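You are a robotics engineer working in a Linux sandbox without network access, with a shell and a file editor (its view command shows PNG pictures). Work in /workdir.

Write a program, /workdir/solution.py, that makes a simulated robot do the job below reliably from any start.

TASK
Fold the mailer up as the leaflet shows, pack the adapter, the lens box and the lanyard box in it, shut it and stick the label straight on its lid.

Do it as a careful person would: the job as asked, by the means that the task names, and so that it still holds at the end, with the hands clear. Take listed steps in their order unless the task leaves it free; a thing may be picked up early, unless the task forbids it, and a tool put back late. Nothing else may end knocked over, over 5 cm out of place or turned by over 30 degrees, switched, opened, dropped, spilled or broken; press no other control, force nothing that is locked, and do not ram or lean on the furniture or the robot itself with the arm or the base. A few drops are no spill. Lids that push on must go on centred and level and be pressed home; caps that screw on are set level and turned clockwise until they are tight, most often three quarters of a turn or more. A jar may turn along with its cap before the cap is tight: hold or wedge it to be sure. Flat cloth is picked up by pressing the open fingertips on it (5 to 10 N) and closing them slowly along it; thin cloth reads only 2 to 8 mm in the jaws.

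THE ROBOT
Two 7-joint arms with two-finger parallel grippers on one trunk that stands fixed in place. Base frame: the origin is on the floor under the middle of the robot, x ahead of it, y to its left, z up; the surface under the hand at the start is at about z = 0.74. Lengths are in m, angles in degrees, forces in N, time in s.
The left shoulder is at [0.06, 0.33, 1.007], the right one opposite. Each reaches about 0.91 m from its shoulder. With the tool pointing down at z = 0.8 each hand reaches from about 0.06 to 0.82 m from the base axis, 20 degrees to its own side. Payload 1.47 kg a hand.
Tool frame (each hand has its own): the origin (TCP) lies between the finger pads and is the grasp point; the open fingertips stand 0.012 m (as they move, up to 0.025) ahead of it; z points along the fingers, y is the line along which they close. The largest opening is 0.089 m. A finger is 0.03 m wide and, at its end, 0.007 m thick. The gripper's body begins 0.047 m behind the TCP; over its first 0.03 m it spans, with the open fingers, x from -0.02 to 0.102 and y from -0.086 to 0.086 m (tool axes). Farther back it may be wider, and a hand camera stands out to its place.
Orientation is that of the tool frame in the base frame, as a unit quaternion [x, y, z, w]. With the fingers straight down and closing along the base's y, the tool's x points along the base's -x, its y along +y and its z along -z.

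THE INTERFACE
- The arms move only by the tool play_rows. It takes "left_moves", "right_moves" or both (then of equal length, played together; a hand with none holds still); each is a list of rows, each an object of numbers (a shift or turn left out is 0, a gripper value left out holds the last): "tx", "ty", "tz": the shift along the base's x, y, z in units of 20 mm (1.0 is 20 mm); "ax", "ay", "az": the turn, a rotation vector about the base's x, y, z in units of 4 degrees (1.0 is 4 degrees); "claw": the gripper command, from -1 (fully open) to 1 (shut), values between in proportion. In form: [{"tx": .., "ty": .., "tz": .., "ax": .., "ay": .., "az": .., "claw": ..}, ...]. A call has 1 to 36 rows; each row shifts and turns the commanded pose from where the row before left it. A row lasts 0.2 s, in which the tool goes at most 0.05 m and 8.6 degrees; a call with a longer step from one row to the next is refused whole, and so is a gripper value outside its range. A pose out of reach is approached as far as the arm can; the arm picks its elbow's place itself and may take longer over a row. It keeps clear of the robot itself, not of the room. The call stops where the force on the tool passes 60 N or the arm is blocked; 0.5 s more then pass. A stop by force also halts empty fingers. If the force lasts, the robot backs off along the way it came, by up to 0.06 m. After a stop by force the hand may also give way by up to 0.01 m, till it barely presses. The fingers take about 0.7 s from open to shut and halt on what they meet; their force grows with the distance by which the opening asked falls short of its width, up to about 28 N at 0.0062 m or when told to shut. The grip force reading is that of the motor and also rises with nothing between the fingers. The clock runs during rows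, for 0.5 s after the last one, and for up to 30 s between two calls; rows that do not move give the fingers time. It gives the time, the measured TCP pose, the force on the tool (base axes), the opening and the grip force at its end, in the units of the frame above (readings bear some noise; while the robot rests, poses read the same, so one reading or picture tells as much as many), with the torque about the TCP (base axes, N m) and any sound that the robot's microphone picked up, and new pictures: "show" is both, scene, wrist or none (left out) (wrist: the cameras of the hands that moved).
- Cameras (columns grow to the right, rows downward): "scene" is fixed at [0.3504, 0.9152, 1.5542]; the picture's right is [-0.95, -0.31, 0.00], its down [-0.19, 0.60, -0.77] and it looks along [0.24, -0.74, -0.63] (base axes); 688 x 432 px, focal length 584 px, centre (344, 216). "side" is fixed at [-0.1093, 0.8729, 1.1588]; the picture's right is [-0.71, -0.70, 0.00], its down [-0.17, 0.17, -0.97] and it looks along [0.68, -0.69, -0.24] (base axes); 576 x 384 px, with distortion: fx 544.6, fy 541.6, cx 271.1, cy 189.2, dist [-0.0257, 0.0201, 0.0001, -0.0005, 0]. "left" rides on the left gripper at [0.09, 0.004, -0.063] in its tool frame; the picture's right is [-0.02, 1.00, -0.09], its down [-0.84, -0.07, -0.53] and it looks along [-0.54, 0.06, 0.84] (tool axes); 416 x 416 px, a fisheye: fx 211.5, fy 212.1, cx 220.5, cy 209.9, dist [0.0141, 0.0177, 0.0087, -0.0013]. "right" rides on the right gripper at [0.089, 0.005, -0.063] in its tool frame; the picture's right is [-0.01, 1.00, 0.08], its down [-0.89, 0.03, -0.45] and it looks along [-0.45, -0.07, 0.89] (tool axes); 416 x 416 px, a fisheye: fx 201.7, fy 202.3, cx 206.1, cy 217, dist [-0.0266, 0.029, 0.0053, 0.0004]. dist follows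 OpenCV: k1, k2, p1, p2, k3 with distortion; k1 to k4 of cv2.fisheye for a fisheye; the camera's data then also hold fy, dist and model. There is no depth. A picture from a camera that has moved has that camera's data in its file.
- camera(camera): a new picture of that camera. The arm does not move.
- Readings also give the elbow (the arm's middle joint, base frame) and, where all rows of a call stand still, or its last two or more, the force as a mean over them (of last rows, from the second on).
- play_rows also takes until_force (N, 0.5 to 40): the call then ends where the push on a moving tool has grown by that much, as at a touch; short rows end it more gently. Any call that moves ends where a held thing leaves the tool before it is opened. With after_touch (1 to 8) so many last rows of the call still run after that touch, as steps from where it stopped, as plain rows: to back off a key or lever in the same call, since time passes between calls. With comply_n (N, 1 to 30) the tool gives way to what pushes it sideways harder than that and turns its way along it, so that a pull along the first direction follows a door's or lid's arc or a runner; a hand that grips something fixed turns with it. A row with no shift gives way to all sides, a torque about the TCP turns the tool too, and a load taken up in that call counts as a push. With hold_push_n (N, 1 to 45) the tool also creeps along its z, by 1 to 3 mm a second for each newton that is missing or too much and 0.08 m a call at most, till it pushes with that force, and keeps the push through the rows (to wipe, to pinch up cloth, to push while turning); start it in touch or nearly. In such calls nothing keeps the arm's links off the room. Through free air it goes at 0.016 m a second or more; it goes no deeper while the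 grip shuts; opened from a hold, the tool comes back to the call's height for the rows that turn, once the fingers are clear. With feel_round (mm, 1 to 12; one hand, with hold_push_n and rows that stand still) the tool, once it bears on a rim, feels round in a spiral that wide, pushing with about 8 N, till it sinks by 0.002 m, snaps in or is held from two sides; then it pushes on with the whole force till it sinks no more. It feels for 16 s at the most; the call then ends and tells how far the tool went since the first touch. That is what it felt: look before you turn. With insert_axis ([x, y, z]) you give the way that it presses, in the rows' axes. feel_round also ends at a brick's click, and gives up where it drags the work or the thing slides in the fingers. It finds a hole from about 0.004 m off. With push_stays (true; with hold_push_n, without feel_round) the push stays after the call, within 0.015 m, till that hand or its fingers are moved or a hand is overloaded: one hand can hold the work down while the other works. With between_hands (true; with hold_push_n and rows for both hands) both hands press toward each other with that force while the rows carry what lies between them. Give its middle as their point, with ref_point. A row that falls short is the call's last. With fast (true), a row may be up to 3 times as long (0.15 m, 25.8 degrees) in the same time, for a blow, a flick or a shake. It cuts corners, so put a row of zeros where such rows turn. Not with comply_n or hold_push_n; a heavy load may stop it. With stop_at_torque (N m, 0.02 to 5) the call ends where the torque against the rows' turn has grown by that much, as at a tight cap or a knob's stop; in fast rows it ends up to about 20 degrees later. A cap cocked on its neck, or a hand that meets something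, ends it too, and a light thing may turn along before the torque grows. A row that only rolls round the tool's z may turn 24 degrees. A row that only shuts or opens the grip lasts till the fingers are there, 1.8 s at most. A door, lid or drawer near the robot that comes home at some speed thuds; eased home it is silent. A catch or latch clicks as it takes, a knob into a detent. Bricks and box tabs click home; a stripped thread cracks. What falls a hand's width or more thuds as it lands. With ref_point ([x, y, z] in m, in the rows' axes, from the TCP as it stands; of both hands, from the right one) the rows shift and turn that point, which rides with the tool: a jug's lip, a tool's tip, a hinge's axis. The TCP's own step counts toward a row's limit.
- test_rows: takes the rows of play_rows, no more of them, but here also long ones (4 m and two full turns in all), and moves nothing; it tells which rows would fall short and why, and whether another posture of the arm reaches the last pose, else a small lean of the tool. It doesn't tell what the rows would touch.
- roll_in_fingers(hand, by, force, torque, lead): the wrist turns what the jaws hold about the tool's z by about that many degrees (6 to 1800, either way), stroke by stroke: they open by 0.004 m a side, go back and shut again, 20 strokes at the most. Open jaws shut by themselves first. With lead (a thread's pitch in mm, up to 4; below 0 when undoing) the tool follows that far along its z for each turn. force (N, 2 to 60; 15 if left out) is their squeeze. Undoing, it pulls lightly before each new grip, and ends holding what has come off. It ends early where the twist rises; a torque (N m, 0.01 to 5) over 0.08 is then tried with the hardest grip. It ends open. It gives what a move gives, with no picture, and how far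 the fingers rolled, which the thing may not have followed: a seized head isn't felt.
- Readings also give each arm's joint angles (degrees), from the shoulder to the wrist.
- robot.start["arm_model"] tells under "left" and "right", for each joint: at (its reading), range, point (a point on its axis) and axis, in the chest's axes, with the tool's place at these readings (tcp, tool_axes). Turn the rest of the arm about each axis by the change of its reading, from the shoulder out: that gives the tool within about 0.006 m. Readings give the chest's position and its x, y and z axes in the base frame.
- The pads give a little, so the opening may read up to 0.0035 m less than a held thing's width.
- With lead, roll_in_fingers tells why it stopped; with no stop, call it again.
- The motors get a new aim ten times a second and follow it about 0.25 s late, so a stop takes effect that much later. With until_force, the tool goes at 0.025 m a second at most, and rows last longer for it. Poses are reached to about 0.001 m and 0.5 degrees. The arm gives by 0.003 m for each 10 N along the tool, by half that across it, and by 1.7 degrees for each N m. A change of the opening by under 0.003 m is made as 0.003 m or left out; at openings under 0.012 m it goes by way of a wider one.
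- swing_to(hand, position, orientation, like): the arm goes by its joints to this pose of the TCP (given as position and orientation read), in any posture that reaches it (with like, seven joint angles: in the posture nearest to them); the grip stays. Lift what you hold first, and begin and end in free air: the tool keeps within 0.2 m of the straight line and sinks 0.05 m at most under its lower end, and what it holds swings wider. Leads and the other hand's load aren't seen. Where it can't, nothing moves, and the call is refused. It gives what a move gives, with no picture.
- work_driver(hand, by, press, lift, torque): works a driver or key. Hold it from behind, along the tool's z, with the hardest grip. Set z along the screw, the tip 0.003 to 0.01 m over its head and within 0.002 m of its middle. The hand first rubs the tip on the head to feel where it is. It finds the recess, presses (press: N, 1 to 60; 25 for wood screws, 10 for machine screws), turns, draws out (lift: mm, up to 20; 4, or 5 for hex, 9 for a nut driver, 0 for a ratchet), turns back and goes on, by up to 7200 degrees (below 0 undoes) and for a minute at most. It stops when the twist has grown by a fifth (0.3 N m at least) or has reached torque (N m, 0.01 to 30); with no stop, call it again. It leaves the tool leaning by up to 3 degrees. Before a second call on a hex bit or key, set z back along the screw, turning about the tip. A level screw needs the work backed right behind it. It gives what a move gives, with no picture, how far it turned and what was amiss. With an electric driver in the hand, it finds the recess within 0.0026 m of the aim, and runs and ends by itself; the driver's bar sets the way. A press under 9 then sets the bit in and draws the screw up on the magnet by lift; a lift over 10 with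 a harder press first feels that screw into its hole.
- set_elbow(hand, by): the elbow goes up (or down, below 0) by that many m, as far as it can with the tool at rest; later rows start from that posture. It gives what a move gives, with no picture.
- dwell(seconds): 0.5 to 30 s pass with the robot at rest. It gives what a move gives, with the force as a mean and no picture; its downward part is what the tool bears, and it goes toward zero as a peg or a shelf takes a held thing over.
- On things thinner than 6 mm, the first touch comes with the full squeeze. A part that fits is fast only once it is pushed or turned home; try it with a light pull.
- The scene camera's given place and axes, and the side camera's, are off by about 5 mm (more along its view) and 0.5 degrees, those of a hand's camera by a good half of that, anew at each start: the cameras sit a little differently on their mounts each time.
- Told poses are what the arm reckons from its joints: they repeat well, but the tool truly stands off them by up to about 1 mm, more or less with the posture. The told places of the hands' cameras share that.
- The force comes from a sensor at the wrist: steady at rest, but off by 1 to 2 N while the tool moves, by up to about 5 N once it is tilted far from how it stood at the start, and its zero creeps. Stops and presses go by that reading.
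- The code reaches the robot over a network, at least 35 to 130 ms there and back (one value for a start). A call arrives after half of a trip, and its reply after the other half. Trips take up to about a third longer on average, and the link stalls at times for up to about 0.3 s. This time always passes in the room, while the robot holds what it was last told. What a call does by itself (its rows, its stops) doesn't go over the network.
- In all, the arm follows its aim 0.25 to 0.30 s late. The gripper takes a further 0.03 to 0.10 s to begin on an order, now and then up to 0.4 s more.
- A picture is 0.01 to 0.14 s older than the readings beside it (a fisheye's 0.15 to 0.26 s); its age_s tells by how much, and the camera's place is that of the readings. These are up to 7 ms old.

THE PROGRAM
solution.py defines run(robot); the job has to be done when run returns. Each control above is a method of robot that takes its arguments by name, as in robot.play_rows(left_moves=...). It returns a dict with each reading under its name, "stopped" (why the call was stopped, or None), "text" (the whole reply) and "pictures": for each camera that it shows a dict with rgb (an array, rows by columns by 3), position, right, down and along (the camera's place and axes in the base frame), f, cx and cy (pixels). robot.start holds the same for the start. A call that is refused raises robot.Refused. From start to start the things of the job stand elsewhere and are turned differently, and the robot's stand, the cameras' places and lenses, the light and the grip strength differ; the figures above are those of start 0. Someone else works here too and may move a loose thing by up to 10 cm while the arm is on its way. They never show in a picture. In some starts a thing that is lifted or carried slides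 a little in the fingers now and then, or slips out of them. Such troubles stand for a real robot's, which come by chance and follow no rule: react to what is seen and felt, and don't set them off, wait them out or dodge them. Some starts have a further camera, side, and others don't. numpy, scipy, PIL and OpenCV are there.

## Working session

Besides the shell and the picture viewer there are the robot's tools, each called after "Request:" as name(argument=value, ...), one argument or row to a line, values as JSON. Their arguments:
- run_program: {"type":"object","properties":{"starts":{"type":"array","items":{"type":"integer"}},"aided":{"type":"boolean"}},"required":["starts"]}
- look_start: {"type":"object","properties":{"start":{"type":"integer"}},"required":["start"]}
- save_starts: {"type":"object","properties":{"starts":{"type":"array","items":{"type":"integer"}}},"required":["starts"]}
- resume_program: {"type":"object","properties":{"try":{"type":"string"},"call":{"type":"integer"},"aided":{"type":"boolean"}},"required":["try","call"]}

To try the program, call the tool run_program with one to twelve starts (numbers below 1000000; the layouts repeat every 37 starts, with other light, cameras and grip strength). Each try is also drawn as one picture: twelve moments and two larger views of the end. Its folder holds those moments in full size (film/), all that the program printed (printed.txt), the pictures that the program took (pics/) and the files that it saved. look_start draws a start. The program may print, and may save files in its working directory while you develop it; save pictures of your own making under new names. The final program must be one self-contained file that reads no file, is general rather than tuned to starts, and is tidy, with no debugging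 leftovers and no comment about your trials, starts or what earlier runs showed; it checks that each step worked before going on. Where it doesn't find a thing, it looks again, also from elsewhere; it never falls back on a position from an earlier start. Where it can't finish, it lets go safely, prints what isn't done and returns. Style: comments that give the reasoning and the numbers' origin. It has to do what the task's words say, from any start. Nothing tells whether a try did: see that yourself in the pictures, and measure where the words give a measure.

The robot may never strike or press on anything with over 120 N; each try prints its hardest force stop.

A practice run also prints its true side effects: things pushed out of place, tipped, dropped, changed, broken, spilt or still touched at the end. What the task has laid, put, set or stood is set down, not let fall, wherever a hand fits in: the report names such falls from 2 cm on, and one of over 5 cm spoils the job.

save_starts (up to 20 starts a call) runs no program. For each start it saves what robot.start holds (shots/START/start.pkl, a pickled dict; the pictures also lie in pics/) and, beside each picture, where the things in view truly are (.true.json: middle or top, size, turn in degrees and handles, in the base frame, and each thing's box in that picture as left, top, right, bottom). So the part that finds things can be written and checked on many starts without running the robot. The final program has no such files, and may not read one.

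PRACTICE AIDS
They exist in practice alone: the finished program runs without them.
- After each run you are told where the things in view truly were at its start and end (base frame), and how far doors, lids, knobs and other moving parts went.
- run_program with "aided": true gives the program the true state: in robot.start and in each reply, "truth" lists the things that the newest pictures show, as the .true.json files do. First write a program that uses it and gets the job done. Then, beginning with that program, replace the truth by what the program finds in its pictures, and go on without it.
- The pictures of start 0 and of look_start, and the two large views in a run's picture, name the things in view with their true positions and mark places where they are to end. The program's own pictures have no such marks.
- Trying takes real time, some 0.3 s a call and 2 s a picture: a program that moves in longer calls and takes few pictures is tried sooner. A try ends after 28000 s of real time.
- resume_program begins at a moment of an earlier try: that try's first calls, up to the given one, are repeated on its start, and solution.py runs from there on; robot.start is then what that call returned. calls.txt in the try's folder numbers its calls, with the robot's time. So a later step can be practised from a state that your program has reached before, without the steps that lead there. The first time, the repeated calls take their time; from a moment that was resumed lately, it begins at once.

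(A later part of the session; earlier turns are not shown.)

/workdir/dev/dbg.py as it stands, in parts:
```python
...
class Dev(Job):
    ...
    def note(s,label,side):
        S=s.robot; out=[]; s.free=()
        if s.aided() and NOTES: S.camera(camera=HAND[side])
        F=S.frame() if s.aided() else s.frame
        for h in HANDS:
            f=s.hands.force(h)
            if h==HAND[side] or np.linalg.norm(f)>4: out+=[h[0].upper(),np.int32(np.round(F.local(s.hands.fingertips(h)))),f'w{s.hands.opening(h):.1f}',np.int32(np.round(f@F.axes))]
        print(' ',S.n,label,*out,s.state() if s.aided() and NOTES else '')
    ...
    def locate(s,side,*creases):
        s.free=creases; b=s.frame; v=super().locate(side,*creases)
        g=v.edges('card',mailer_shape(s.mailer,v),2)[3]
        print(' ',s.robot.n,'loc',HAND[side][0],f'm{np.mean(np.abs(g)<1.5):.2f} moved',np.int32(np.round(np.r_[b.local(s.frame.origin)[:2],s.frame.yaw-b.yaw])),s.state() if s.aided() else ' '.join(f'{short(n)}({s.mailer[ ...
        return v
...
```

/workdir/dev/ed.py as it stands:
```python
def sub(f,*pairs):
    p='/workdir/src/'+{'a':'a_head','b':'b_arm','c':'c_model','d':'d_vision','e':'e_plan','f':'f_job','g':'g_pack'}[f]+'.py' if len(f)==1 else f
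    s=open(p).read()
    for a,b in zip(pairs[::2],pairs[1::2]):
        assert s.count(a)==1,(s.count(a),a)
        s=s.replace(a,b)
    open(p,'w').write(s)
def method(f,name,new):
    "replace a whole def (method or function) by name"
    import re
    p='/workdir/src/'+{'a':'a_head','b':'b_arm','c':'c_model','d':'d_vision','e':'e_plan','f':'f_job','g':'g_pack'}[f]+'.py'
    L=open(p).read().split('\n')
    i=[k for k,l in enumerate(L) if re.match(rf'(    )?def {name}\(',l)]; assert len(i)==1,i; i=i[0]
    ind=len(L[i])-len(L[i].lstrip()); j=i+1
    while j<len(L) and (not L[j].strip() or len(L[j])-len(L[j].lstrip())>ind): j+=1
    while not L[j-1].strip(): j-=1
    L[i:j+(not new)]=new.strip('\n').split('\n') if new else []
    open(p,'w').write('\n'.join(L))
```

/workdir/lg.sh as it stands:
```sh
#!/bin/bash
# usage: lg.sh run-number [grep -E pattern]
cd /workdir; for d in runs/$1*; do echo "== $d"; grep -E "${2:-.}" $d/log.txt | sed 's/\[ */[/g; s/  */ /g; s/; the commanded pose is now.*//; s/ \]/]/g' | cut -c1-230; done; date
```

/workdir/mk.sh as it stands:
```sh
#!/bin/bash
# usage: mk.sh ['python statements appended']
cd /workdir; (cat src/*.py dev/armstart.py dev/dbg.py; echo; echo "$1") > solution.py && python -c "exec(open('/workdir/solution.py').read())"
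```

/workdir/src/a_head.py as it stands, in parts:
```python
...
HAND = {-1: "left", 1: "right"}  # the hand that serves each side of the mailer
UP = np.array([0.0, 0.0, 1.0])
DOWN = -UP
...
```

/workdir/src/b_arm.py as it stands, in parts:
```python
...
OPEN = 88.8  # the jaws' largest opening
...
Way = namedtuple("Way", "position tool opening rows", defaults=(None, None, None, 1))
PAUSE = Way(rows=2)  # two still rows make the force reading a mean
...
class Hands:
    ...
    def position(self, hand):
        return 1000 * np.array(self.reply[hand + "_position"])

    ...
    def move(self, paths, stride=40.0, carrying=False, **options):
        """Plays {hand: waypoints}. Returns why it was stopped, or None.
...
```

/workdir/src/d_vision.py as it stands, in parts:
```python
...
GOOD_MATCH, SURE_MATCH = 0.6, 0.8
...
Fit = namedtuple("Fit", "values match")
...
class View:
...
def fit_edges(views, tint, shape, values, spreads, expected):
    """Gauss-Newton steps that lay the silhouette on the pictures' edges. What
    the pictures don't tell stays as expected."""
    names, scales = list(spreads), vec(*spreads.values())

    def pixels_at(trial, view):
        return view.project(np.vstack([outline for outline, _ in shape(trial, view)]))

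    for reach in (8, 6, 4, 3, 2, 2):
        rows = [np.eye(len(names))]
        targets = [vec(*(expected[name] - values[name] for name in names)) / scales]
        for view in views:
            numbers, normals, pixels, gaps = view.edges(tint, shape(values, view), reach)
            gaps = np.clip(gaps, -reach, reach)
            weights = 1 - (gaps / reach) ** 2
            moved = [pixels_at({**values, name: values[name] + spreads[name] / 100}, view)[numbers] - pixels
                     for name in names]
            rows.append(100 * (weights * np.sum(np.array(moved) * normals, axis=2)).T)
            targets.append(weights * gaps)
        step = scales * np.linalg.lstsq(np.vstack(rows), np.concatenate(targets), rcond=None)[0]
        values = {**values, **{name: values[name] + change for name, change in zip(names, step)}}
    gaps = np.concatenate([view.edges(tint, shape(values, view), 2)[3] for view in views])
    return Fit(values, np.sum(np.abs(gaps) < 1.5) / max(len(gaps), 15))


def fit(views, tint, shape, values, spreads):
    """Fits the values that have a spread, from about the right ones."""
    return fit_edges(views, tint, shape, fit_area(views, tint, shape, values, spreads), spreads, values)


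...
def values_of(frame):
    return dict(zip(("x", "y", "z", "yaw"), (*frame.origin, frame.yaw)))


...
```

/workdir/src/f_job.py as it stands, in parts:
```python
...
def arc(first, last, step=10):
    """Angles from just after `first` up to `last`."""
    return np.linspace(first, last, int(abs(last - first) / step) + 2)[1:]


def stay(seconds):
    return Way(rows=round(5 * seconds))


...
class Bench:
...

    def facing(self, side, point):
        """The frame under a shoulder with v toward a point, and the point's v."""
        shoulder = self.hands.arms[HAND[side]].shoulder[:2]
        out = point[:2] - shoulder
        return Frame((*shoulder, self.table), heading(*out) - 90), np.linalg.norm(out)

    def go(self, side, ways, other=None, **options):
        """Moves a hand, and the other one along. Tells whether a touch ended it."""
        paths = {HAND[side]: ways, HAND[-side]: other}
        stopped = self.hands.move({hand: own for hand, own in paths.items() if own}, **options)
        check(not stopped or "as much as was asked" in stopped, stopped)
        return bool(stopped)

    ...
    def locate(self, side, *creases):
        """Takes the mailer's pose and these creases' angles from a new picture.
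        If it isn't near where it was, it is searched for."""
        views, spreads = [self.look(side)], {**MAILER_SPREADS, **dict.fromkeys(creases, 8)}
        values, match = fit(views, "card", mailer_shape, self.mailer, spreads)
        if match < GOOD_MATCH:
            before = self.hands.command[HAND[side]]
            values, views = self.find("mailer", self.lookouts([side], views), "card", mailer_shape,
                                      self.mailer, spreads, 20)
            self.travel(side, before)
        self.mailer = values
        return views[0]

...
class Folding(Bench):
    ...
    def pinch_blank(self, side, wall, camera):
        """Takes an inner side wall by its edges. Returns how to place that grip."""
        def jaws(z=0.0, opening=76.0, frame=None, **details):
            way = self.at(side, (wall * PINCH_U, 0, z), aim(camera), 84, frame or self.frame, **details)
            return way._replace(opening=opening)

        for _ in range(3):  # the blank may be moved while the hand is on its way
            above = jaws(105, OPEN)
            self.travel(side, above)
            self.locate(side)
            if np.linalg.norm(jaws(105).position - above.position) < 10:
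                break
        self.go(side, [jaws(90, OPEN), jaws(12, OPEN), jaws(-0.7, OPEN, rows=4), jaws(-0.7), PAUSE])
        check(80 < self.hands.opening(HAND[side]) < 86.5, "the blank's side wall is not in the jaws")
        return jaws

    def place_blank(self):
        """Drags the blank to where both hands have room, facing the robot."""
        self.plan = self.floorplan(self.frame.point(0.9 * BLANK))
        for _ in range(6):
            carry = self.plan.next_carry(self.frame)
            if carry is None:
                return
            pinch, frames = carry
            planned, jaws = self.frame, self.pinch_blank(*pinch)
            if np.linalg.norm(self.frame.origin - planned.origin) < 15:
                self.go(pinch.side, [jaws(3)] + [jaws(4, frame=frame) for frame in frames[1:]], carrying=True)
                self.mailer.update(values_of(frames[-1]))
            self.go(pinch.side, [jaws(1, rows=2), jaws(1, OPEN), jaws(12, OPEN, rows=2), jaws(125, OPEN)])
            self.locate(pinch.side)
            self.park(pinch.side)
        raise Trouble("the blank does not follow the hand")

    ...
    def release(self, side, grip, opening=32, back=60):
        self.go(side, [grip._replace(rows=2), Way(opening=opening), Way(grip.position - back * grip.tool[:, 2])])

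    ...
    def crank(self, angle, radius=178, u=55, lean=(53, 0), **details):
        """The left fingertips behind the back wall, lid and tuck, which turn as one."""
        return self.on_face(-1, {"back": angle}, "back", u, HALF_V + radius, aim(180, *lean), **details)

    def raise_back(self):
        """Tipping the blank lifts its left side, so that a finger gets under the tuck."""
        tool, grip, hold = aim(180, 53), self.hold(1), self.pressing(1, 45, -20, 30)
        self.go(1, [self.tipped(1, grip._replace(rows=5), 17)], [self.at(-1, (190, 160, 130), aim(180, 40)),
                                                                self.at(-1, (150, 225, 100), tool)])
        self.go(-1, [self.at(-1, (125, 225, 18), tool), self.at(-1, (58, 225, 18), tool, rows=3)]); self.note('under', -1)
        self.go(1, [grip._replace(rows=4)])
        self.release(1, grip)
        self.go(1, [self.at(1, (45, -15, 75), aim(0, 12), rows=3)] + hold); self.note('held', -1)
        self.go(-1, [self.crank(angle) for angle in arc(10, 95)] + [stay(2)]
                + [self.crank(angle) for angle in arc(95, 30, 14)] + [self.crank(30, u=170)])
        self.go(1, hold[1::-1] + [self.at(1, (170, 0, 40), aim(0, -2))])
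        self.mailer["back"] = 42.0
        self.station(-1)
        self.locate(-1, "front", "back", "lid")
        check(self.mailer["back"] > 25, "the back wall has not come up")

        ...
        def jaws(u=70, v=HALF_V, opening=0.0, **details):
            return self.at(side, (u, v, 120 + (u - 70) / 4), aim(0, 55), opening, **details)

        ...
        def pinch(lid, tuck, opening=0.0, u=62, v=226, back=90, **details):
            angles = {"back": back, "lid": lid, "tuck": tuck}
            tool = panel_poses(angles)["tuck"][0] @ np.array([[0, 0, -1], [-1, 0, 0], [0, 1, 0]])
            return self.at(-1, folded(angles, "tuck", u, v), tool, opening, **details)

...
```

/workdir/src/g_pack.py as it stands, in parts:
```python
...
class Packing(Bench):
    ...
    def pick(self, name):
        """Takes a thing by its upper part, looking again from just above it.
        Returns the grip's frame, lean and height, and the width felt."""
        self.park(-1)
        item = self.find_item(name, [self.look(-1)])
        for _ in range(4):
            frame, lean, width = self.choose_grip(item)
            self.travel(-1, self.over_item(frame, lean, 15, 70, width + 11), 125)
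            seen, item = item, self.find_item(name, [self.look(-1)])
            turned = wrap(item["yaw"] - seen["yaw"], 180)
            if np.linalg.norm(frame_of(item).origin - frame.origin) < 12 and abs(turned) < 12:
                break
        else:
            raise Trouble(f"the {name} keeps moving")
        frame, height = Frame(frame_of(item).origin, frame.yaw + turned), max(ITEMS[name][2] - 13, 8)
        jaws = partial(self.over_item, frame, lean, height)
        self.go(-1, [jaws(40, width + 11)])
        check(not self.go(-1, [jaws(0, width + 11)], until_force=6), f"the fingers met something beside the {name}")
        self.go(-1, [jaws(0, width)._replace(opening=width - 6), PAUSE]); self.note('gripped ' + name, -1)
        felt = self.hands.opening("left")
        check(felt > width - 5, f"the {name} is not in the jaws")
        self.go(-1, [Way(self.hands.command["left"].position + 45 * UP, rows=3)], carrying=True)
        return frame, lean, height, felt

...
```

```bash
cd /workdir && ./lg.sh 065 | grep -v swing
```

```text
== runs/065_start0
## 0 find the things call 0 t=0
 touch 739.92 seen 738.86 true 739.93
## 1 lay the blank ready call 41 t=69
 45 loc r m0.97 moved [0 0 0] d[-0.7 -0.6 -0.2] t0 
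 50 loc r m0.98 moved [0 -1 0] d[-0.3 -0.1 -0.] t0 
 pose [553.9 -14.7 739.9] -90.01
## 2 raise the front wall call 51 t=89
 55 loc r m0.96 moved [0 0 0] d[-0.3 -0.1 -0.] t0 
FAILED Trouble("the blank's side wall is not in the jaws")
 59 fail L [-414 -88 240] w88.8 [0 0 0] R [205 -4 2] w76.8 [0 0 6] d[0.7 -4.1 -0.] t0 
== runs/065_start24
## 0 find the things call 0 t=0
 touch 745.93 seen 745.88 true 745.93
## 1 lay the blank ready call 42 t=75
 46 loc r m0.98 moved [0 0 0] d[-0.3 -1. -0.4] t0 
 [48] STOP stopped in row 13 (right hand): the held thing left the tool
FAILED Trouble('stopped in row 13 (right hand): the held thing left the tool
 51 fail L [-547 -143 244] w88.8 [0 0 0] d[100.7 20.1 2.6] t0 
== runs/065_start3
## 0 find the things call 0 t=0
 touch 739.62 seen 739.11 true 739.93
## 1 lay the blank ready call 40 t=69
 44 loc r m0.95 moved [-1 1 0] d[0.2 -0. -0.5] t0 
 49 loc r m0.97 moved [-1 -1 0] d[0.5 0. -0.1] t0 
 pose [494. 15.5 739.6] -90.12
## 2 raise the front wall call 50 t=89
 54 loc r m0.94 moved [0 0 0] d[0.3 0.2 -0.1] t0 
 61 astride L [35 -63 44] w64.1 [0 0 0] d[12.3 0.2 -0.1] t15 
 63 gripped L [25 -65 65] w6.7 [1 2 2] d[10.3 2.2 -0.1] t19 F=41 LO=10 
 65 down L [32 -65 23] w6.0 [2 3 -1] d[1.3 3.2 -0.1] t1 F=41 RO=-4 
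 68 turned L [32 -37 32] w2.9 [0 0 1] d[1.4 -2.8 0.9] t5 B=4 F=106 
 71 loc r m0.96 moved [-2 -4 1] d[0.1 -0.2 0.] t0 F=57(56) 
 limits LJ4=162
## 3 crease the front wall call 71 t=125
 78 pressed L [-33 -28 19] w0.0 [4 0 13] R [32 21 7] w0.0 [-1 2 32] d[1.4 -7.1 3.] t0 F=144 LFE=-22 RFE=-22 
 85 loc l m0.91 moved [-1 2 -3] d[0.3 -0.7 -0.4] t0 F=82(81) LFE=-8 RFE=-8 
## 4 raise the back wall call 85 t=160
 89 under L [-64 227 18] w0.0 [0 0 0] d[-6.8 1. -0.4] t17 F=89 RFE=-10 RO=10 RT=4 
 93 held L [-90 227 18] w0.0 [0 0 0] R [19 -11 5] w0.0 [-1 -1 28] d[-13.7 7.7 4.6] t0 LFE=-8 RFE=-8 
 101 loc l m0.79 moved [41 443 184] d[-11.2 454.7 -171.7] t0 F=82(81) LFE=-8 RFE=-8 
## 5 crease the back wall call 101 t=193
 [102] play_rows: ['left hand out of reach, approached as far as the arm can: row 8 (row 8: the arm is stretched; short by 0.021 m and 7.0 degrees)']
FAILED Trouble('out of reach in row 8')
 105 fail L [-64 79 110] w0.0 [0 0 0] d[-11.2 454.7 -171.7] t0 B=0 LFE=-8 
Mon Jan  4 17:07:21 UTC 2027
```

```bash
cd /workdir && grep -n "def fold_back" -A32 dev/f_job_old.py; ls runs/065_start3/pics | tail -12; cat dev/mont.py; cat dev/geom.py
```

```text
92:    def fold_back(self, side):
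93-        def crank(angle, radius=178, u=55, lean=(53, 0), **details):
94-            return self.on_face(side, {"back": angle}, "back", u, HALF_V + radius, aim(180, *lean), **details)
95-
96-        tool = aim(180, 53)
97-        self.go(-side, self.gripping(-side) + [self.rim_grip(-side, roll=17, rows=5)],
98-                [self.at(side, (150, 225, 90), tool)]); self.note('rolled', side)
99-        self.go(side, [self.at(side, (125, 225, 18), tool), self.at(side, (58, 225, 18), tool, rows=3)]); self.note('under', side)
100-        hold = self.pressing(-side, 45, -20, 30)
101-        self.go(-side, [self.rim_grip(-side, rows=4)] + self.releasing(-side)[1:]); self.note('down', side)
102-        self.go(-side, [self.at(-side, (45, -15, 75), aim(0, 12), rows=3)] + hold); self.note('held', side)
103-        self.go(side, [crank(angle) for angle in arc(10, 95)] + [stay(2)]); self.note('95', side)
104-        self.go(side, [crank(angle) for angle in arc(95, 42, 14)]); self.note('42', side)
105-        beside = self.pressing(-side, 185, 0, 30)
106-        self.go(-side, hold[1::-1] + beside)
107-        self.go(side, [crank(angle) for angle in arc(42, 92)]
108-                + [crank(110, 170, 50, (50, 18)), crank(125, 140, 45, (40, 25)),
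109-                   crank(132, 100, 40, (30, 25)), crank(136, 50, 35, (20, 25)),
110-                   crank(142, 50, 35, (20, 25), push=vec(0, -9, -33), rows=3), stay(4)]); self.note('pressed', side)
111-        self.go(side, [crank(136, 50, 35, (20, 25), rows=2), crank(110, 52, 45, (35, 30)),
112-                       self.at(side, (70, 90, 70), aim(180, 45, 30)), self.at(side, (110, 150, 90), aim(180, 45, 15)),
113-                       self.at(side, (190, 110, 110), aim(180, 35)), self.at(side, (190, 0, 110), aim(180, 30))])
114-        self.go(-side, beside[1::-1] + [self.at(-side, (185, -30, 85), aim(0, 15))]); self.note('back', side)
115-
116-    def fold_ears(self, side):
117-        give = 40 * cos(self.angles["back"])
118-        front, behind, back = aim(180, 35), aim(205, 50, -15), aim(165, 55, -15)
119-
120-        def tips(tool, *places):
121-            return [self.at(side, (u, v, 26), tool) for u, v in places]
122-
123-        self.go(side, [self.at(side, (130, -88, 80), front)] + tips(front, (122, -88)))
124-        self.go(side, tips(front, (122, -35), (114, -21), (95, -16), (79, -18), (73, -25)) + [stay(2.4)], stride=18); self.note('front ear', side)
114_left.json
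114_left.png
118_left.json
118_left.png
125_left.json
125_left.png
130_left.json
130_left.png
131_right.json
131_right.png
132_left.json
132_left.png
import sys,glob,json
from PIL import Image, ImageDraw
import numpy as np
def mont(fs,out,cols=3,scale=1.0,crop=None):
    ims=[]
    for f in fs:
        im=Image.open(f).convert('RGB') if isinstance(f,str) else Image.fromarray(f)
        if crop: im=im.crop(crop)
        if scale!=1: im=im.resize((int(im.width*scale),int(im.height*scale)),Image.LANCZOS)
        if isinstance(f,str): ImageDraw.Draw(im).text((3,3),f.split('/')[-1],fill=(255,0,0))
        ims.append(im)
    w=max(i.width for i in ims);h=max(i.height for i in ims)
    M=Image.new('RGB',(w*min(cols,len(ims)),h*((len(ims)+cols-1)//cols)))
    for i,im in enumerate(ims): M.paste(im,(w*(i%cols),h*(i//cols)))
    M.save(out)
if __name__=='__main__':
    import argparse
    a=argparse.ArgumentParser();a.add_argument('fs',nargs='+');a.add_argument('-o',default='/workdir/tmp/a.png');a.add_argument('-c',type=int,default=3);a.add_argument('-s',type=float,default=1);a.add_argument('-b',default=None)
    a=a.parse_args(); mont(a.fs,a.o,a.c,a.s,tuple(map(int,a.b.split(','))) if a.b else None)
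"design-time clearance checks"
import sys
for f in ('a_head','b_arm','c_model'): exec(open(f'/workdir/src/{f}.py').read())
def _box(x0,x1,y0,y1,z0,z1,st=3):
    g=[np.linspace(a,b,int(abs(b-a)/st)+2) for a,b in((x0,x1),(y0,y1),(z0,z1))]
    P=np.stack(np.meshgrid(*g,indexing='ij'),-1); m=np.ones(P.shape[:3],bool); m[1:-1,1:-1,1:-1]=False
    return P[m]
def _link(a,b,hx,r):
    return np.vstack([_box(-hx,hx,p[0]-r,p[0]+r,p[1]-r,p[1]+r,4) for p in np.linspace(a,b,10)])
def gripper(w):
    zt=finger_length(w); G={}; h=w/2
    el=(51+35*(w/OPEN)**0.8-5, -44-26*w/OPEN)
    for s,n in((1,'+'),(-1,'-')):
        G['finger'+n]=np.vstack([_box(-15,15,h,h+6.5,zt-12,zt),_box(-15.5,15.5,h,h+12.5,zt-42,zt-12)])*[1,s,1]
        G['link'+n]=np.vstack([_link((h+8,zt-46),(h+22,zt-62),13,5),_link((h+8,zt-46),(20,-85),13,5),_link((h+22,zt-62),el,7,5),_link(el,(45,-88),7,5)])*[1,s,1]
    B=_box(-1,1,-51,51,-145,-42,4); B=_box(-30,30,-51,51,-145,-42,4); B[:,0]*=(22+15*(-42-B[:,2])/103)/30; G['body']=B
    a,z=np.meshgrid(np.arange(0,360,6),np.arange(-290,-144,4)); G['wrist']=np.stack([42*cos(a),42*sin(a),z],-1).reshape(-1,3)
    G['cam']=np.vstack([_box(-13,13,-13,13,-13,13)@turn((0,1,0),30)+[97,4,-74]]+[_box(-4,4,-4,4,-4,4)+p for p in np.linspace([35,4,-125],[90,4,-80],12)])
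    G['box']=_box(-57,-32,-17,17,-122,-82)
    return G
def poly_dist(P,poly):
    A=poly[:,:2];B=np.roll(A,-1,0);p=P[:,None,:2];d=B-A
    t=np.clip(((p-A)*d).sum(-1)/(d*d).sum(-1),0,1); e=np.linalg.norm(p-A-t[...,None]*d,axis=-1).min(1)
    c=((A[:,1]>p[...,1])!=(B[:,1]>p[...,1]))&(p[...,0]<A[:,0]+(p[...,1]-A[:,1])*d[:,0]/np.where(d[:,1]==0,1e-9,d[:,1]))
    e[c.sum(1)%2==1]=0
    return np.hypot(e,np.maximum(np.abs(P[:,2]-CARD/2)-CARD/2,0))
def place(tip,tool,w,pad=None):
    side=0 if pad is None else np.sign(np.array(pad)@tool[:,1])
    p=np.array(tip)-tool@vec(0,side*w/2,finger_length(w))
    return {k:v@tool.T+p for k,v in gripper(w).items()}
def clear(angles,tip,tool,w,pad=None,lim=15):
    G=place(tip,tool,w,pad); poses=panel_poses(angles); out=[]
    for k,P in G.items():
        if P[:,2].min()<lim: out.append((P[:,2].min(),k,'table'))
        for n,pn in PANELS.items():
            R,t=poses[n]; Q=(P-t)@R; Q=Q[np.abs(Q[:,2])<lim+3]
            if len(Q):
                d=poly_dist(Q,pn.outline).min()
                if d<lim: out.append((d,k,n))
    return ', '.join(f'{k}/{n} {d:.0f}' for d,k,n in sorted(out))
np.set_printoptions(precision=1,suppress=True,linewidth=200)
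def pdist(angles,name,G):
    R,t=panel_poses(angles)[name]; Q=(np.vstack(list(G.values()))-t)@R; Q=Q[np.abs(Q[:,2])<10]
    return poly_dist(Q,PANELS[name].outline).min() if len(Q) else 9
def sweep(angles,name,wps,step=1,n=8,lim=8):
    "pushes panel `name` along the waypoints (tip,tool,w)"
    angles=dict(angles); last=wps[0]
    for wp in wps:
        for t in np.linspace(0,1,n+1)[1:]:
            tip=np.array(last[0])*(1-t)+np.array(wp[0])*t; tool=from_rotvec(t*turn_between(last[1],wp[1]))@last[1]; w=last[2]*(1-t)+wp[2]*t
            G=place(tip,tool,w); k=0
            while pdist(angles,name,G)<0.4 and k<60: angles[name]=angles.get(name,0)+step; k+=1
        last=wp; print(wp[0],name,angles.get(name,0),'|',clear(angles,*wp,lim=lim))
    return angles
```

```bash
cd /workdir && python dev/mont.py $(ls runs/065_start3/pics/*.png | tail -9 | head -6) runs/065_start3/film/*{08,09,10}* -c 3 2>&1 | tail -1; ls runs/065_start3/film
```

```text
00_0s.png
01_18s.png
02_29s.png
03_49s.png
04_62s.png
05_79s.png
06_92s.png
07_109s.png
08_124s.png
09_149s.png
10_168s.png
11_196s.png
```

View /workdir/tmp/a.png

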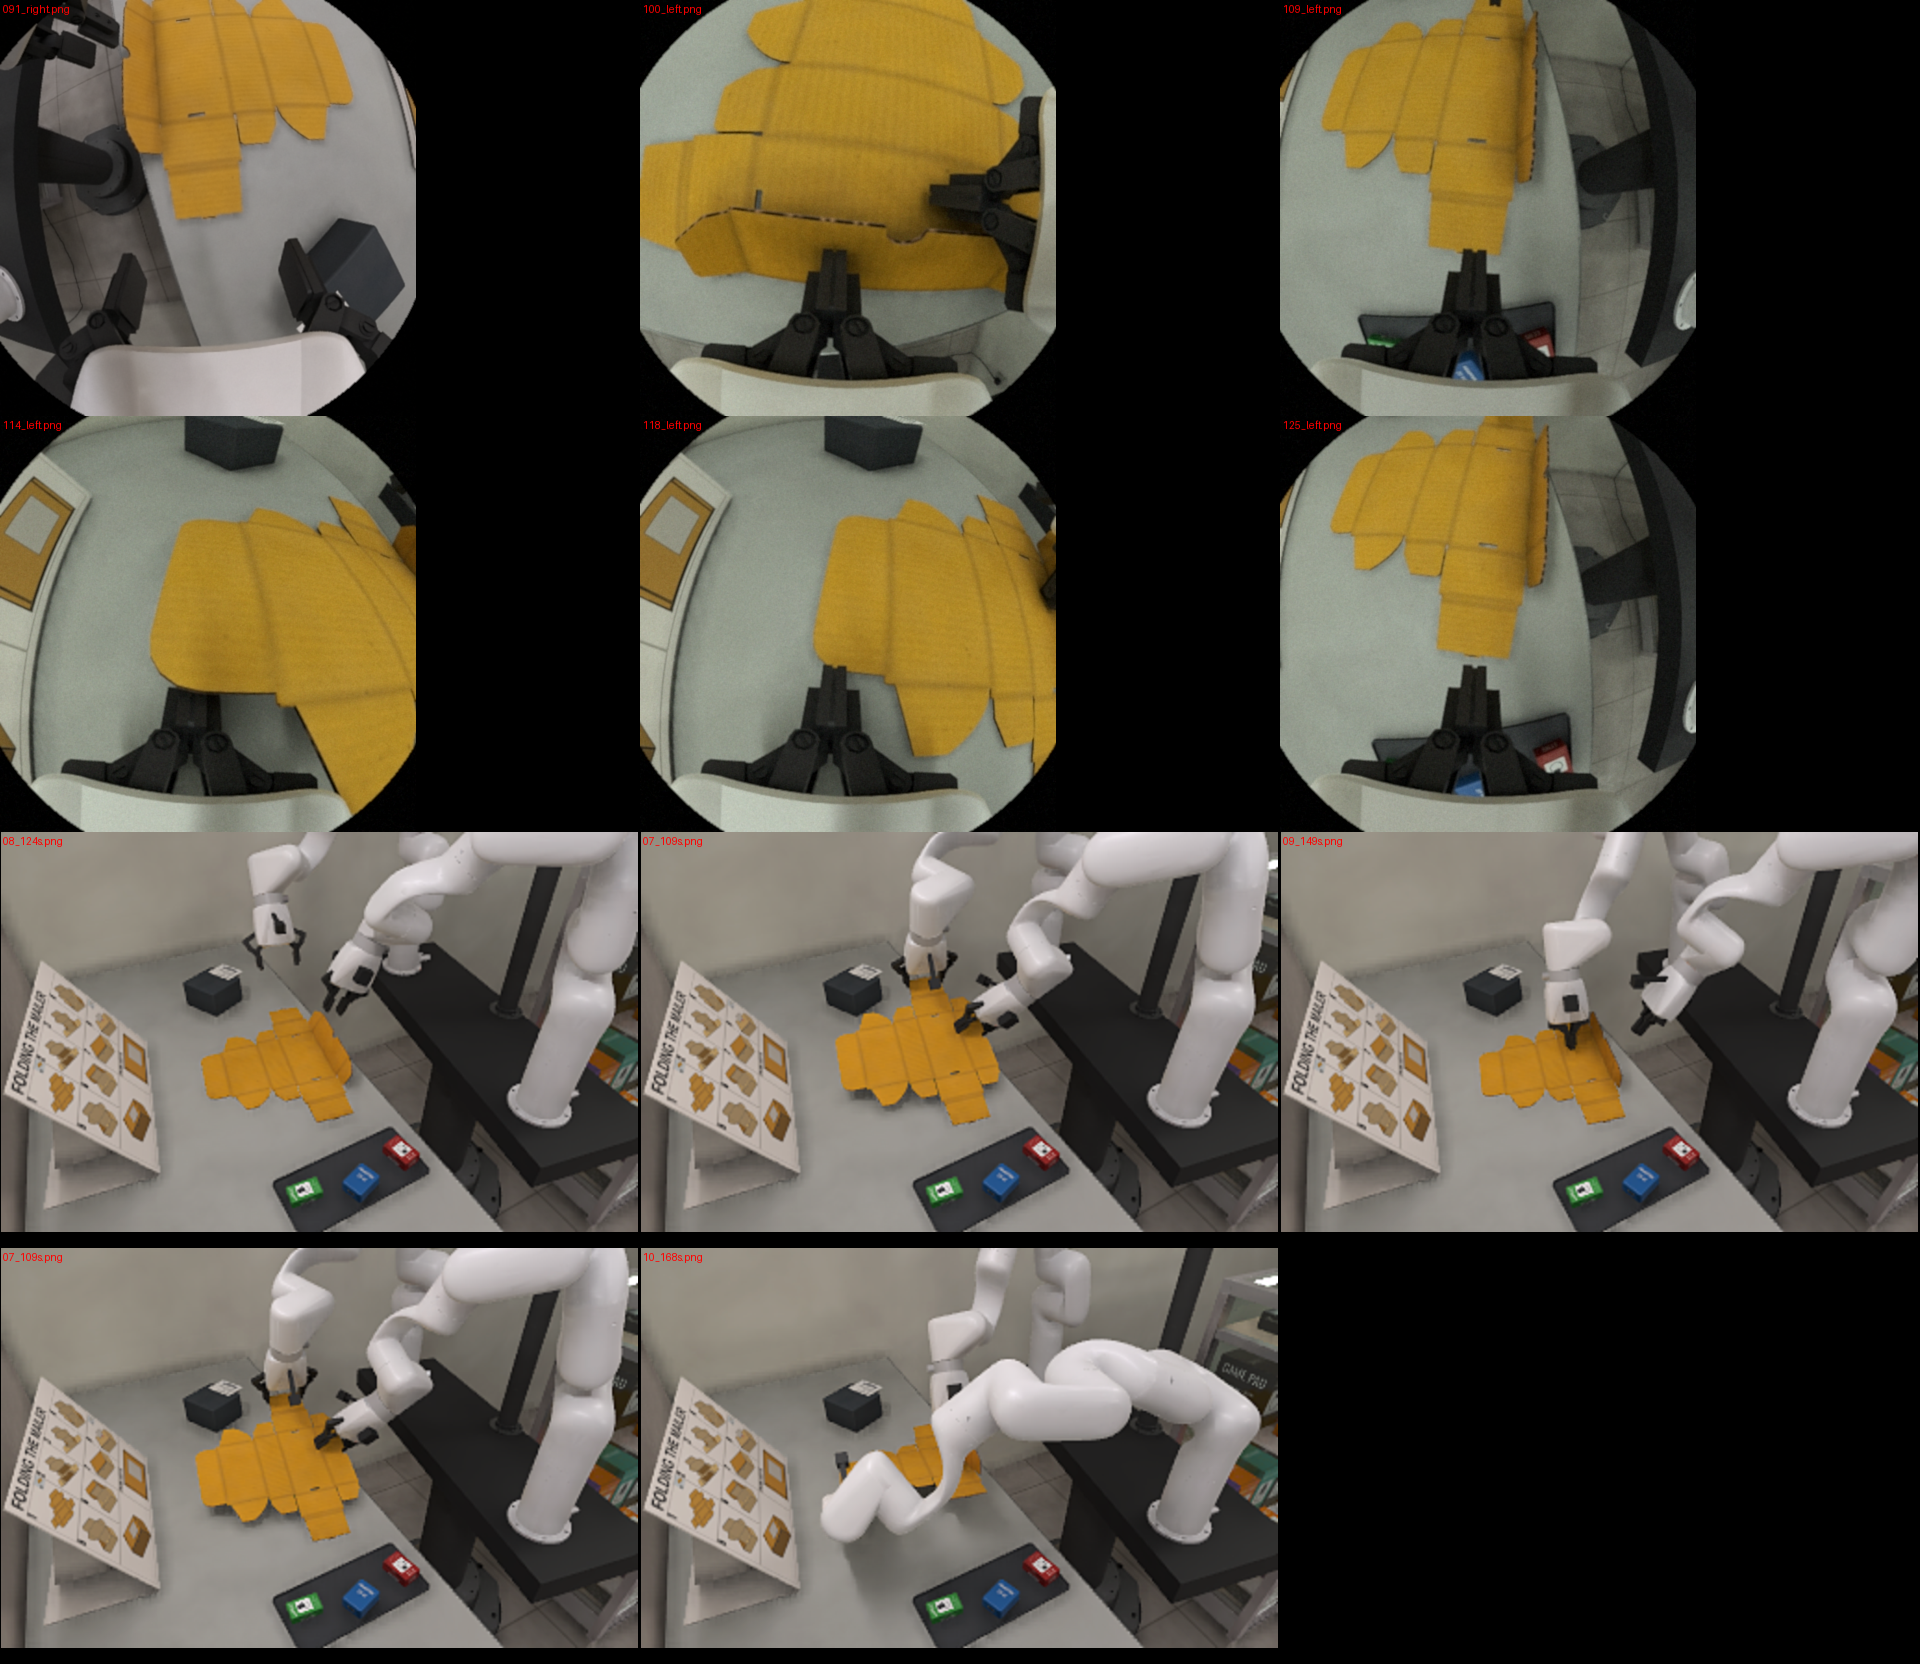

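```bash
cd /workdir/dev && python - <<'E'
from ed import *
sub('f','''jaws(-0.7, OPEN, rows=4), jaws(-0.7), PAUSE])''','''jaws(-0.7, OPEN, rows=4), stay(0.6), jaws(-0.7), PAUSE]); self.note('pinch', side)''',
'''        self.go(1, [grip._replace(rows=4)])
        self.release(1, grip)
''','''        # The finger levels out as it takes the weight, or the tuck would slide off it.
        self.go(1, [grip._replace(rows=6)], [self.crank(17, u=42, lean=(72, 0), rows=6)])
        self.release(1, grip)
''','''        self.go(-1, [self.crank(angle) for angle in arc(10, 95)] + [stay(2)]''','''        self.go(-1, [self.crank(30, u=48, lean=(64, 0))] + [self.crank(angle) for angle in arc(35, 95)] + [stay(2)]''',
'''                self.go(pinch.side, [jaws(3)] + [jaws(4, frame=frame) for frame in frames[1:]], carrying=True)
                self.mailer.update(values_of(frames[-1]))
''','''                # Should it slip out, the hand stops, and it lies about there.
                hand = HAND[pinch.side]
                self.hands.move({hand: [jaws(3)] + [jaws(4, frame=frame) for frame in frames[1:]]}, carrying=True)
                self.mailer.update(values_of(min(frames, key=lambda frame: np.linalg.norm(
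                    jaws(4, frame=frame).position - self.hands.position(hand)))))
''','''            self.go(pinch.side, [jaws(1, rows=2), jaws(1, OPEN), jaws(12, OPEN, rows=2), jaws(125, OPEN)])
''','''            self.go(pinch.side, [self.shifted(pinch.side, 3 * DOWN), PAUSE, Way(opening=OPEN),
                                 self.shifted(pinch.side, 12 * UP, rows=2), jaws(125, OPEN)])
''','''    def facing(self, side, point):''','''    def shifted(self, side, shift, **details):
        return Way(self.hands.command[HAND[side]].position + shift, **details)

    def facing(self, side, point):''',
'''        values, match = fit(views, "card", mailer_shape, self.mailer, spreads)
        if match < GOOD_MATCH:''','''        values, match = fit(views, "card", mailer_shape, self.mailer, spreads)
        for name, angle in product(creases, (0, 45, 90)):
            if match < SURE_MATCH and abs(angle - self.mailer[name]) > 20:
                other = fit(views, "card", mailer_shape, {**self.mailer, name: angle}, spreads)
                values, match = other if other.match > match + 0.05 else (values, match)
        if match < GOOD_MATCH:''')
sub('g','''[Way(self.hands.command["left"].position + 45 * UP, rows=3)]''','[self.shifted(-1, 45 * UP, rows=3)]')
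sub('d','''    return Fit(values, np.sum(np.abs(gaps) < 1.5) / max(len(gaps), 15))''','''    # A shape that is nearly all hidden would match anything.
    least = 0.1 * len(pixels_at(values, views[0]))
    return Fit(values, np.sum(np.abs(gaps) < 1.5) / max(len(gaps), least))''')
sub('/workdir/dev/dbg.py',"f'm{np.mean(np.abs(g)<1.5):.2f} moved'","f'm{np.mean(np.abs(g)<1.5):.2f}/{len(g)} mv'")
E
cd ..; ./mk.sh 'LAST=7'
```

```text
(no output)
```

Request:
run_program(
  starts=[0,3,24],
  aided=true,
)

```text
start 0: the program ran to its end; ended at 371 s after 199 calls; force stops 0; side effects: none; picture: runs/066_start0/film.png
truly, at the start (base frame, m): mailer middle [0.585, -0.047, 0.741], turned -89.0 degrees; adapter middle [0.747, 0.438, 0.756], turned 23.0 degrees; mailer inside top [0.589, -0.047, 0.743], turned -89.0 degrees; lens box middle [0.664, 0.383, 0.754], turned 123.0 degrees; lanyard box middle [0.58, 0.317, 0.752], turned 15.0 degrees; label middle [0.601, -0.356, 0.815], turned -122.0 degrees; mailer front wall middle [0.509, -0.048, 0.741], turned to 0.0 degrees (shut 90.0, open 0.0); mailer right outer wall middle [0.586, -0.169, 0.741], turned to -0.0 degrees (shut 90.0, open 0.0); mailer right front ear middle [0.512, -0.158, 0.741], turned to -0.0 degrees (shut 90.0, open 0.0); mailer back wall middle [0.66, -0.045, 0.741], turned to -0.0 degrees (shut 90.0, open 0.0); mailer right wall top middle [0.587, -0.201, 0.741], turned to -0.0 degrees (shut 90.0, open 0.0); mailer right back ear middle [0.66, -0.155, 0.741], turned to 0.0 degrees (shut 90.0, open 0.0); mailer right inner wall middle [0.587, -0.233, 0.741], turned to -0.0 degrees (shut 90.0, open 0.0); mailer left front ear middle [0.509, 0.062, 0.741], turned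 to -0.0 degrees (shut 90.0, open 0.0); mailer left outer wall middle [0.583, 0.076, 0.741], turned to -0.0 degrees (shut 90.0, open 0.0); mailer lid middle [0.734, -0.044, 0.741], turned to -0.0 degrees (shut 90.0, open 0.0)
truly, at the end (base frame, m): mailer middle [0.555, -0.001, 0.741], turned -90.0 degrees; adapter middle [0.747, 0.438, 0.756], turned 23.0 degrees; mailer inside top [0.559, -0.001, 0.743], turned -90.0 degrees; lens box middle [0.664, 0.383, 0.754], turned 123.0 degrees; lanyard box middle [0.58, 0.317, 0.752], turned 15.0 degrees; label middle [0.601, -0.356, 0.815], turned -122.0 degrees; mailer right lid wing middle [0.602, -0.104, 0.844], turned to 0.0 degrees (shut 90.0, open 0.0); mailer right wall top middle [0.555, -0.091, 0.799], turned to 94.2 degrees (shut 90.0, open 0.0); mailer left lid wing middle [0.601, 0.102, 0.844], turned to 0.8 degrees (shut 90.0, open 0.0); mailer left wall top middle [0.555, 0.089, 0.799], turned to 94.2 degrees (shut 90.0, open 0.0); mailer right outer wall middle [0.555, -0.094, 0.77], turned to 89.5 degrees (shut 90.0, open 0.0); mailer left front ear middle [0.528, 0.089, 0.769], turned to 89.4 degrees (shut 90.0, open 0.0); mailer right inner wall middle [0.555, -0.087, 0.771], turned to 85.1 degrees (shut 90.0, open 0.0); mailer right back ear middle [0.581, -0.091, 0.769], turned to 89.4 degrees (shut 90.0, open 0.0); mailer right front ear middle [0.528, -0.091, 0.769], turned to 89.4 degrees (shut 90.0, open 0.0); mailer left outer wall middle [0.555, 0.093, 0.77], turned to 89.5 degrees (shut 90.0, open 0.0)
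truly, parts that move: mailer front wall turns from 90 (shut) to 0 (open) degrees: 0 at the start, 0 to 152.8 on the way, 89.1 at the end; mailer right outer wall turns from 90 (shut) to 0 (open) degrees: -0 at the start, -3.1 to 90.4 on the way, 89.5 at the end; mailer right front ear turns from 90 (shut) to 0 (open) degrees: -0 at the start, -50.9 to 148.9 on the way, 89.4 at the end; mailer back wall turns from 90 (shut) to 0 (open) degrees: -0 at the start, -0 to 151.2 on the way, 89.5 at the end; mailer right wall top turns from 90 (shut) to 0 (open) degrees: -0 at the start, -0.5 to 99.3 on the way, 94.2 at the end; mailer right back ear turns from 90 (shut) to 0 (open) degrees: 0 at the start, -36.4 to 148.4 on the way, 89.4 at the end; mailer right inner wall turns from 90 (shut) to 0 (open) degrees: -0 at the start, -1.4 to 111.5 on the way, 85.1 at the end; mailer left front ear turns from 90 (shut) to 0 (open) degrees: -0 at the start, -50.9 to 149.1 on the way, 89.4 at the end

start 3: the program ran to its end; ended at 402 s after 211 calls; force stops 0; side effects: none; picture: runs/066_start3/film.png
truly, at the start (base frame, m): mailer middle [0.532, 0.009, 0.741], turned -115.0 degrees; adapter middle [0.497, 0.399, 0.756], turned 119.0 degrees; mailer inside top [0.535, 0.008, 0.743], turned -115.0 degrees; lens box middle [0.401, 0.361, 0.755], turned 22.0 degrees; lanyard box middle [0.597, 0.384, 0.752], turned -85.0 degrees; label middle [0.628, -0.334, 0.815], turned -52.0 degrees; mailer right front ear middle [0.418, -0.058, 0.741], turned to -0.0 degrees (shut 90.0, open 0.0); mailer right outer wall middle [0.479, -0.101, 0.741], turned to -0.0 degrees (shut 90.0, open 0.0); mailer right wall top middle [0.466, -0.131, 0.741],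 turned to -0.0 degrees (shut 90.0, open 0.0); mailer front wall middle [0.464, 0.042, 0.741], turned to 0.0 degrees (shut 90.0, open 0.0); mailer right inner wall middle [0.452, -0.159, 0.741], turned to -0.0 degrees (shut 90.0, open 0.0); mailer right back ear middle [0.552, -0.122, 0.741], turned to 0.0 degrees (shut 90.0, open 0.0); mailer back wall middle [0.6, -0.023, 0.741], turned to -0.0 degrees (shut 90.0, open 0.0); picking tray middle [0.505, 0.377, 0.744], turned -78.0 degrees; mailer right lid wing middle [0.623, -0.147, 0.741], turned to 0.0 degrees (shut 90.0, open 0.0); mailer left front ear middle [0.512, 0.14, 0.741], turned to -0.0 degrees (shut 90.0, open 0.0)
truly, at the end (base frame, m): mailer middle [0.48, 0.017, 0.741], turned -90.0 degrees; adapter middle [0.497, 0.399, 0.756], turned 119.0 degrees; mailer inside top [0.484, 0.017, 0.743], turned -90.0 degrees; lens box middle [0.401, 0.361, 0.755], turned 22.0 degrees; lanyard box middle [0.597, 0.384, 0.752], turned -85.0 degrees; label middle [0.628, -0.334, 0.815], turned -52.0 degrees; mailer right lid wing middle [0.565, -0.086, 0.835], turned to 0.0 degrees (shut 90.0, open 0.0); mailer right wall top middle [0.48, -0.073, 0.799], turned to 94.9 degrees (shut 90.0, open 0.0); mailer left wall top middle [0.48, 0.107, 0.8], turned to 80.2 degrees (shut 90.0, open 0.0); mailer right outer wall middle [0.48, -0.077, 0.77], turned to 89.5 degrees (shut 90.0, open 0.0); mailer left front ear middle [0.453, 0.107, 0.769], turned to 89.4 degrees (shut 90.0, open 0.0); mailer right back ear middle [0.522, -0.073, 0.775], turned to 89.1 degrees (shut 90.0, open 0.0); mailer right inner wall middle [0.48, -0.069, 0.77], turned to 84.3 degrees (shut 90.0, open 0.0); mailer right front ear middle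 [0.453, -0.073, 0.769], turned to 89.4 degrees (shut 90.0, open 0.0); mailer left outer wall middle [0.48, 0.111, 0.77], turned to 89.6 degrees (shut 90.0, open 0.0); mailer left inner wall middle [0.48, 0.103, 0.772], turned to 99.0 degrees (shut 90.0, open 0.0)
truly, parts that move: mailer right front ear turns from 90 (shut) to 0 (open) degrees: -0 at the start, -21.6 to 150.3 on the way, 89.4 at the end; mailer right outer wall turns from 90 (shut) to 0 (open) degrees: -0 at the start, -2 to 90.5 on the way, 89.5 at the end; mailer right wall top turns from 90 (shut) to 0 (open) degrees: -0 at the start, -0.7 to 97.7 on the way, 94.9 at the end; mailer front wall turns from 90 (shut) to 0 (open) degrees: 0 at the start, 0 to 144.2 on the way, 88.9 at the end; mailer right inner wall turns from 90 (shut) to 0 (open) degrees: -0 at the start, -1.6 to 100.3 on the way, 84.3 at the end; mailer right back ear turns from 90 (shut) to 0 (open) degrees: 0 at the start, -4 to 143.3 on the way, 89.1 at the end; mailer back wall turns from 90 (shut) to 0 (open) degrees: -0 at the start, -0 to 138.3 on the way, 61.1 at the end; mailer right lid wing turns from 90 (shut) to 0 (open) degrees: 0 at the start, 0 to 1.8 on the way, 0 at the end

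start 24: the program ran to its end; ended at 132 s after 74 calls; force stops 0; side effects: wo box front is still touched; picture: runs/066_start24/film.png
truly, at the start (base frame, m): mailer middle [0.531, -0.266, 0.747], turned -96.0 degrees; adapter middle [0.726, 0.182, 0.764], turned 27.0 degrees; mailer inside top [0.535, -0.266, 0.749], turned -96.0 degrees; lens box middle [0.65, 0.165, 0.761], turned 134.0 degrees; lanyard box middle [0.552, 0.132, 0.759], turned 21.0 degrees; label middle [0.562, -0.487, 0.821], turned -112.0 degrees; mailer right front ear middle [0.445, -0.367, 0.747], turned to -0.0 degrees (shut 90.0, open 0.0); mailer right outer wall middle [0.518, -0.387, 0.747], turned to -0.0 degrees (shut 90.0, open 0.0); mailer front wall middle [0.456, -0.257, 0.747], turned to 0.0 degrees (shut 90.0, open 0.0); mailer right wall top middle [0.514, -0.42, 0.747], turned to -0.0 degrees (shut 90.0, open 0.0); mailer right inner wall middle [0.511, -0.451, 0.747], turned to -0.0 degrees (shut 90.0, open 0.0); mailer right back ear middle [0.592, -0.383, 0.747], turned to 0.0 degrees (shut 90.0, open 0.0); mailer back wall middle [0.606, -0.274, 0.747], turned to -0.0 degrees (shut 90.0, open 0.0); mailer left inner wall middle [0.551, -0.08, 0.747], turned to -0.0 degrees (shut 90.0, open 0.0); label feeder middle [0.611, -0.507, 0.783], turned -112.0 degrees; mailer left front ear middle [0.469, -0.148, 0.747], turned to -0.0 degrees (shut 90.0, open 0.0)
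truly, at the end (base frame, m): mailer middle [0.528, -0.15, 0.751], turned -90.0 degrees; adapter middle [0.726, 0.182, 0.764], turned 27.0 degrees; mailer inside top [0.532, -0.15, 0.753], turned -90.0 degrees; lens box middle [0.65, 0.165, 0.761], turned 134.0 degrees; lanyard box middle [0.552, 0.132, 0.759], turned 21.0 degrees; label middle [0.562, -0.487, 0.821], turned -112.0 degrees; mailer front wall middle [0.49, -0.151, 0.781], turned to 103.9 degrees (shut 90.0, open 0.0); mailer right front ear middle [0.489, -0.261, 0.778], turned to 0.6 degrees (shut 90.0, open 0.0); mailer right outer wall middle [0.528, -0.273, 0.75], turned to 1.1 degrees (shut 90.0, open 0.0); mailer back wall middle [0.604, -0.151, 0.749], turned to 2.5 degrees (shut 90.0, open 0.0); mailer right wall top middle [0.528, -0.305, 0.75], turned to 0.4 degrees (shut 90.0, open 0.0); mailer left front ear middle [0.49, -0.041, 0.782], turned to 0.1 degrees (shut 90.0, open 0.0); mailer right inner wall middle [0.527, -0.337, 0.75], turned to 0.5 degrees (shut 90.0, open 0.0); mailer right back ear middle [0.602, -0.261, 0.748], turned to 1.3 degrees (shut 90.0, open 0.0); mailer left outer wall middle [0.529, -0.028, 0.754], turned to 0.7 degrees (shut 90.0, open 0.0); mailer left back ear middle [0.602, -0.041, 0.752], turned to 1.4 degrees (shut 90.0, open 0.0)
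truly, parts that move: mailer right front ear turns from 90 (shut) to 0 (open) degrees: -0 at the start, -0 to 0.8 on the way, 0.6 at the end; mailer right outer wall turns from 90 (shut) to 0 (open) degrees: -0 at the start, -0.9 to 3.7 on the way, 1.1 at the end; mailer front wall turns from 90 (shut) to 0 (open) degrees: 0 at the start, 0 to 103.9 on the way, 103.9 at the end; mailer right wall top turns from 90 (shut) to 0 (open) degrees: -0 at the start, -0 to 1.2 on the way, 0.4 at the end; mailer right inner wall turns from 90 (shut) to 0 (open) degrees: -0 at the start, -1.3 to 1.4 on the way, 0.5 at the end; mailer right back ear turns from 90 (shut) to 0 (open) degrees: 0 at the start, 0 to 1.3 on the way, 1.3 at the end; mailer back wall turns from 90 (shut) to 0 (open) degrees: -0 at the start, -0.1 to 2.5 on the way, 2.5 at the end; mailer left inner wall turns from 90 (shut) to 0 (open) degrees: -0 at the start, -0.9 to -0 on the way, 0 at the end
```

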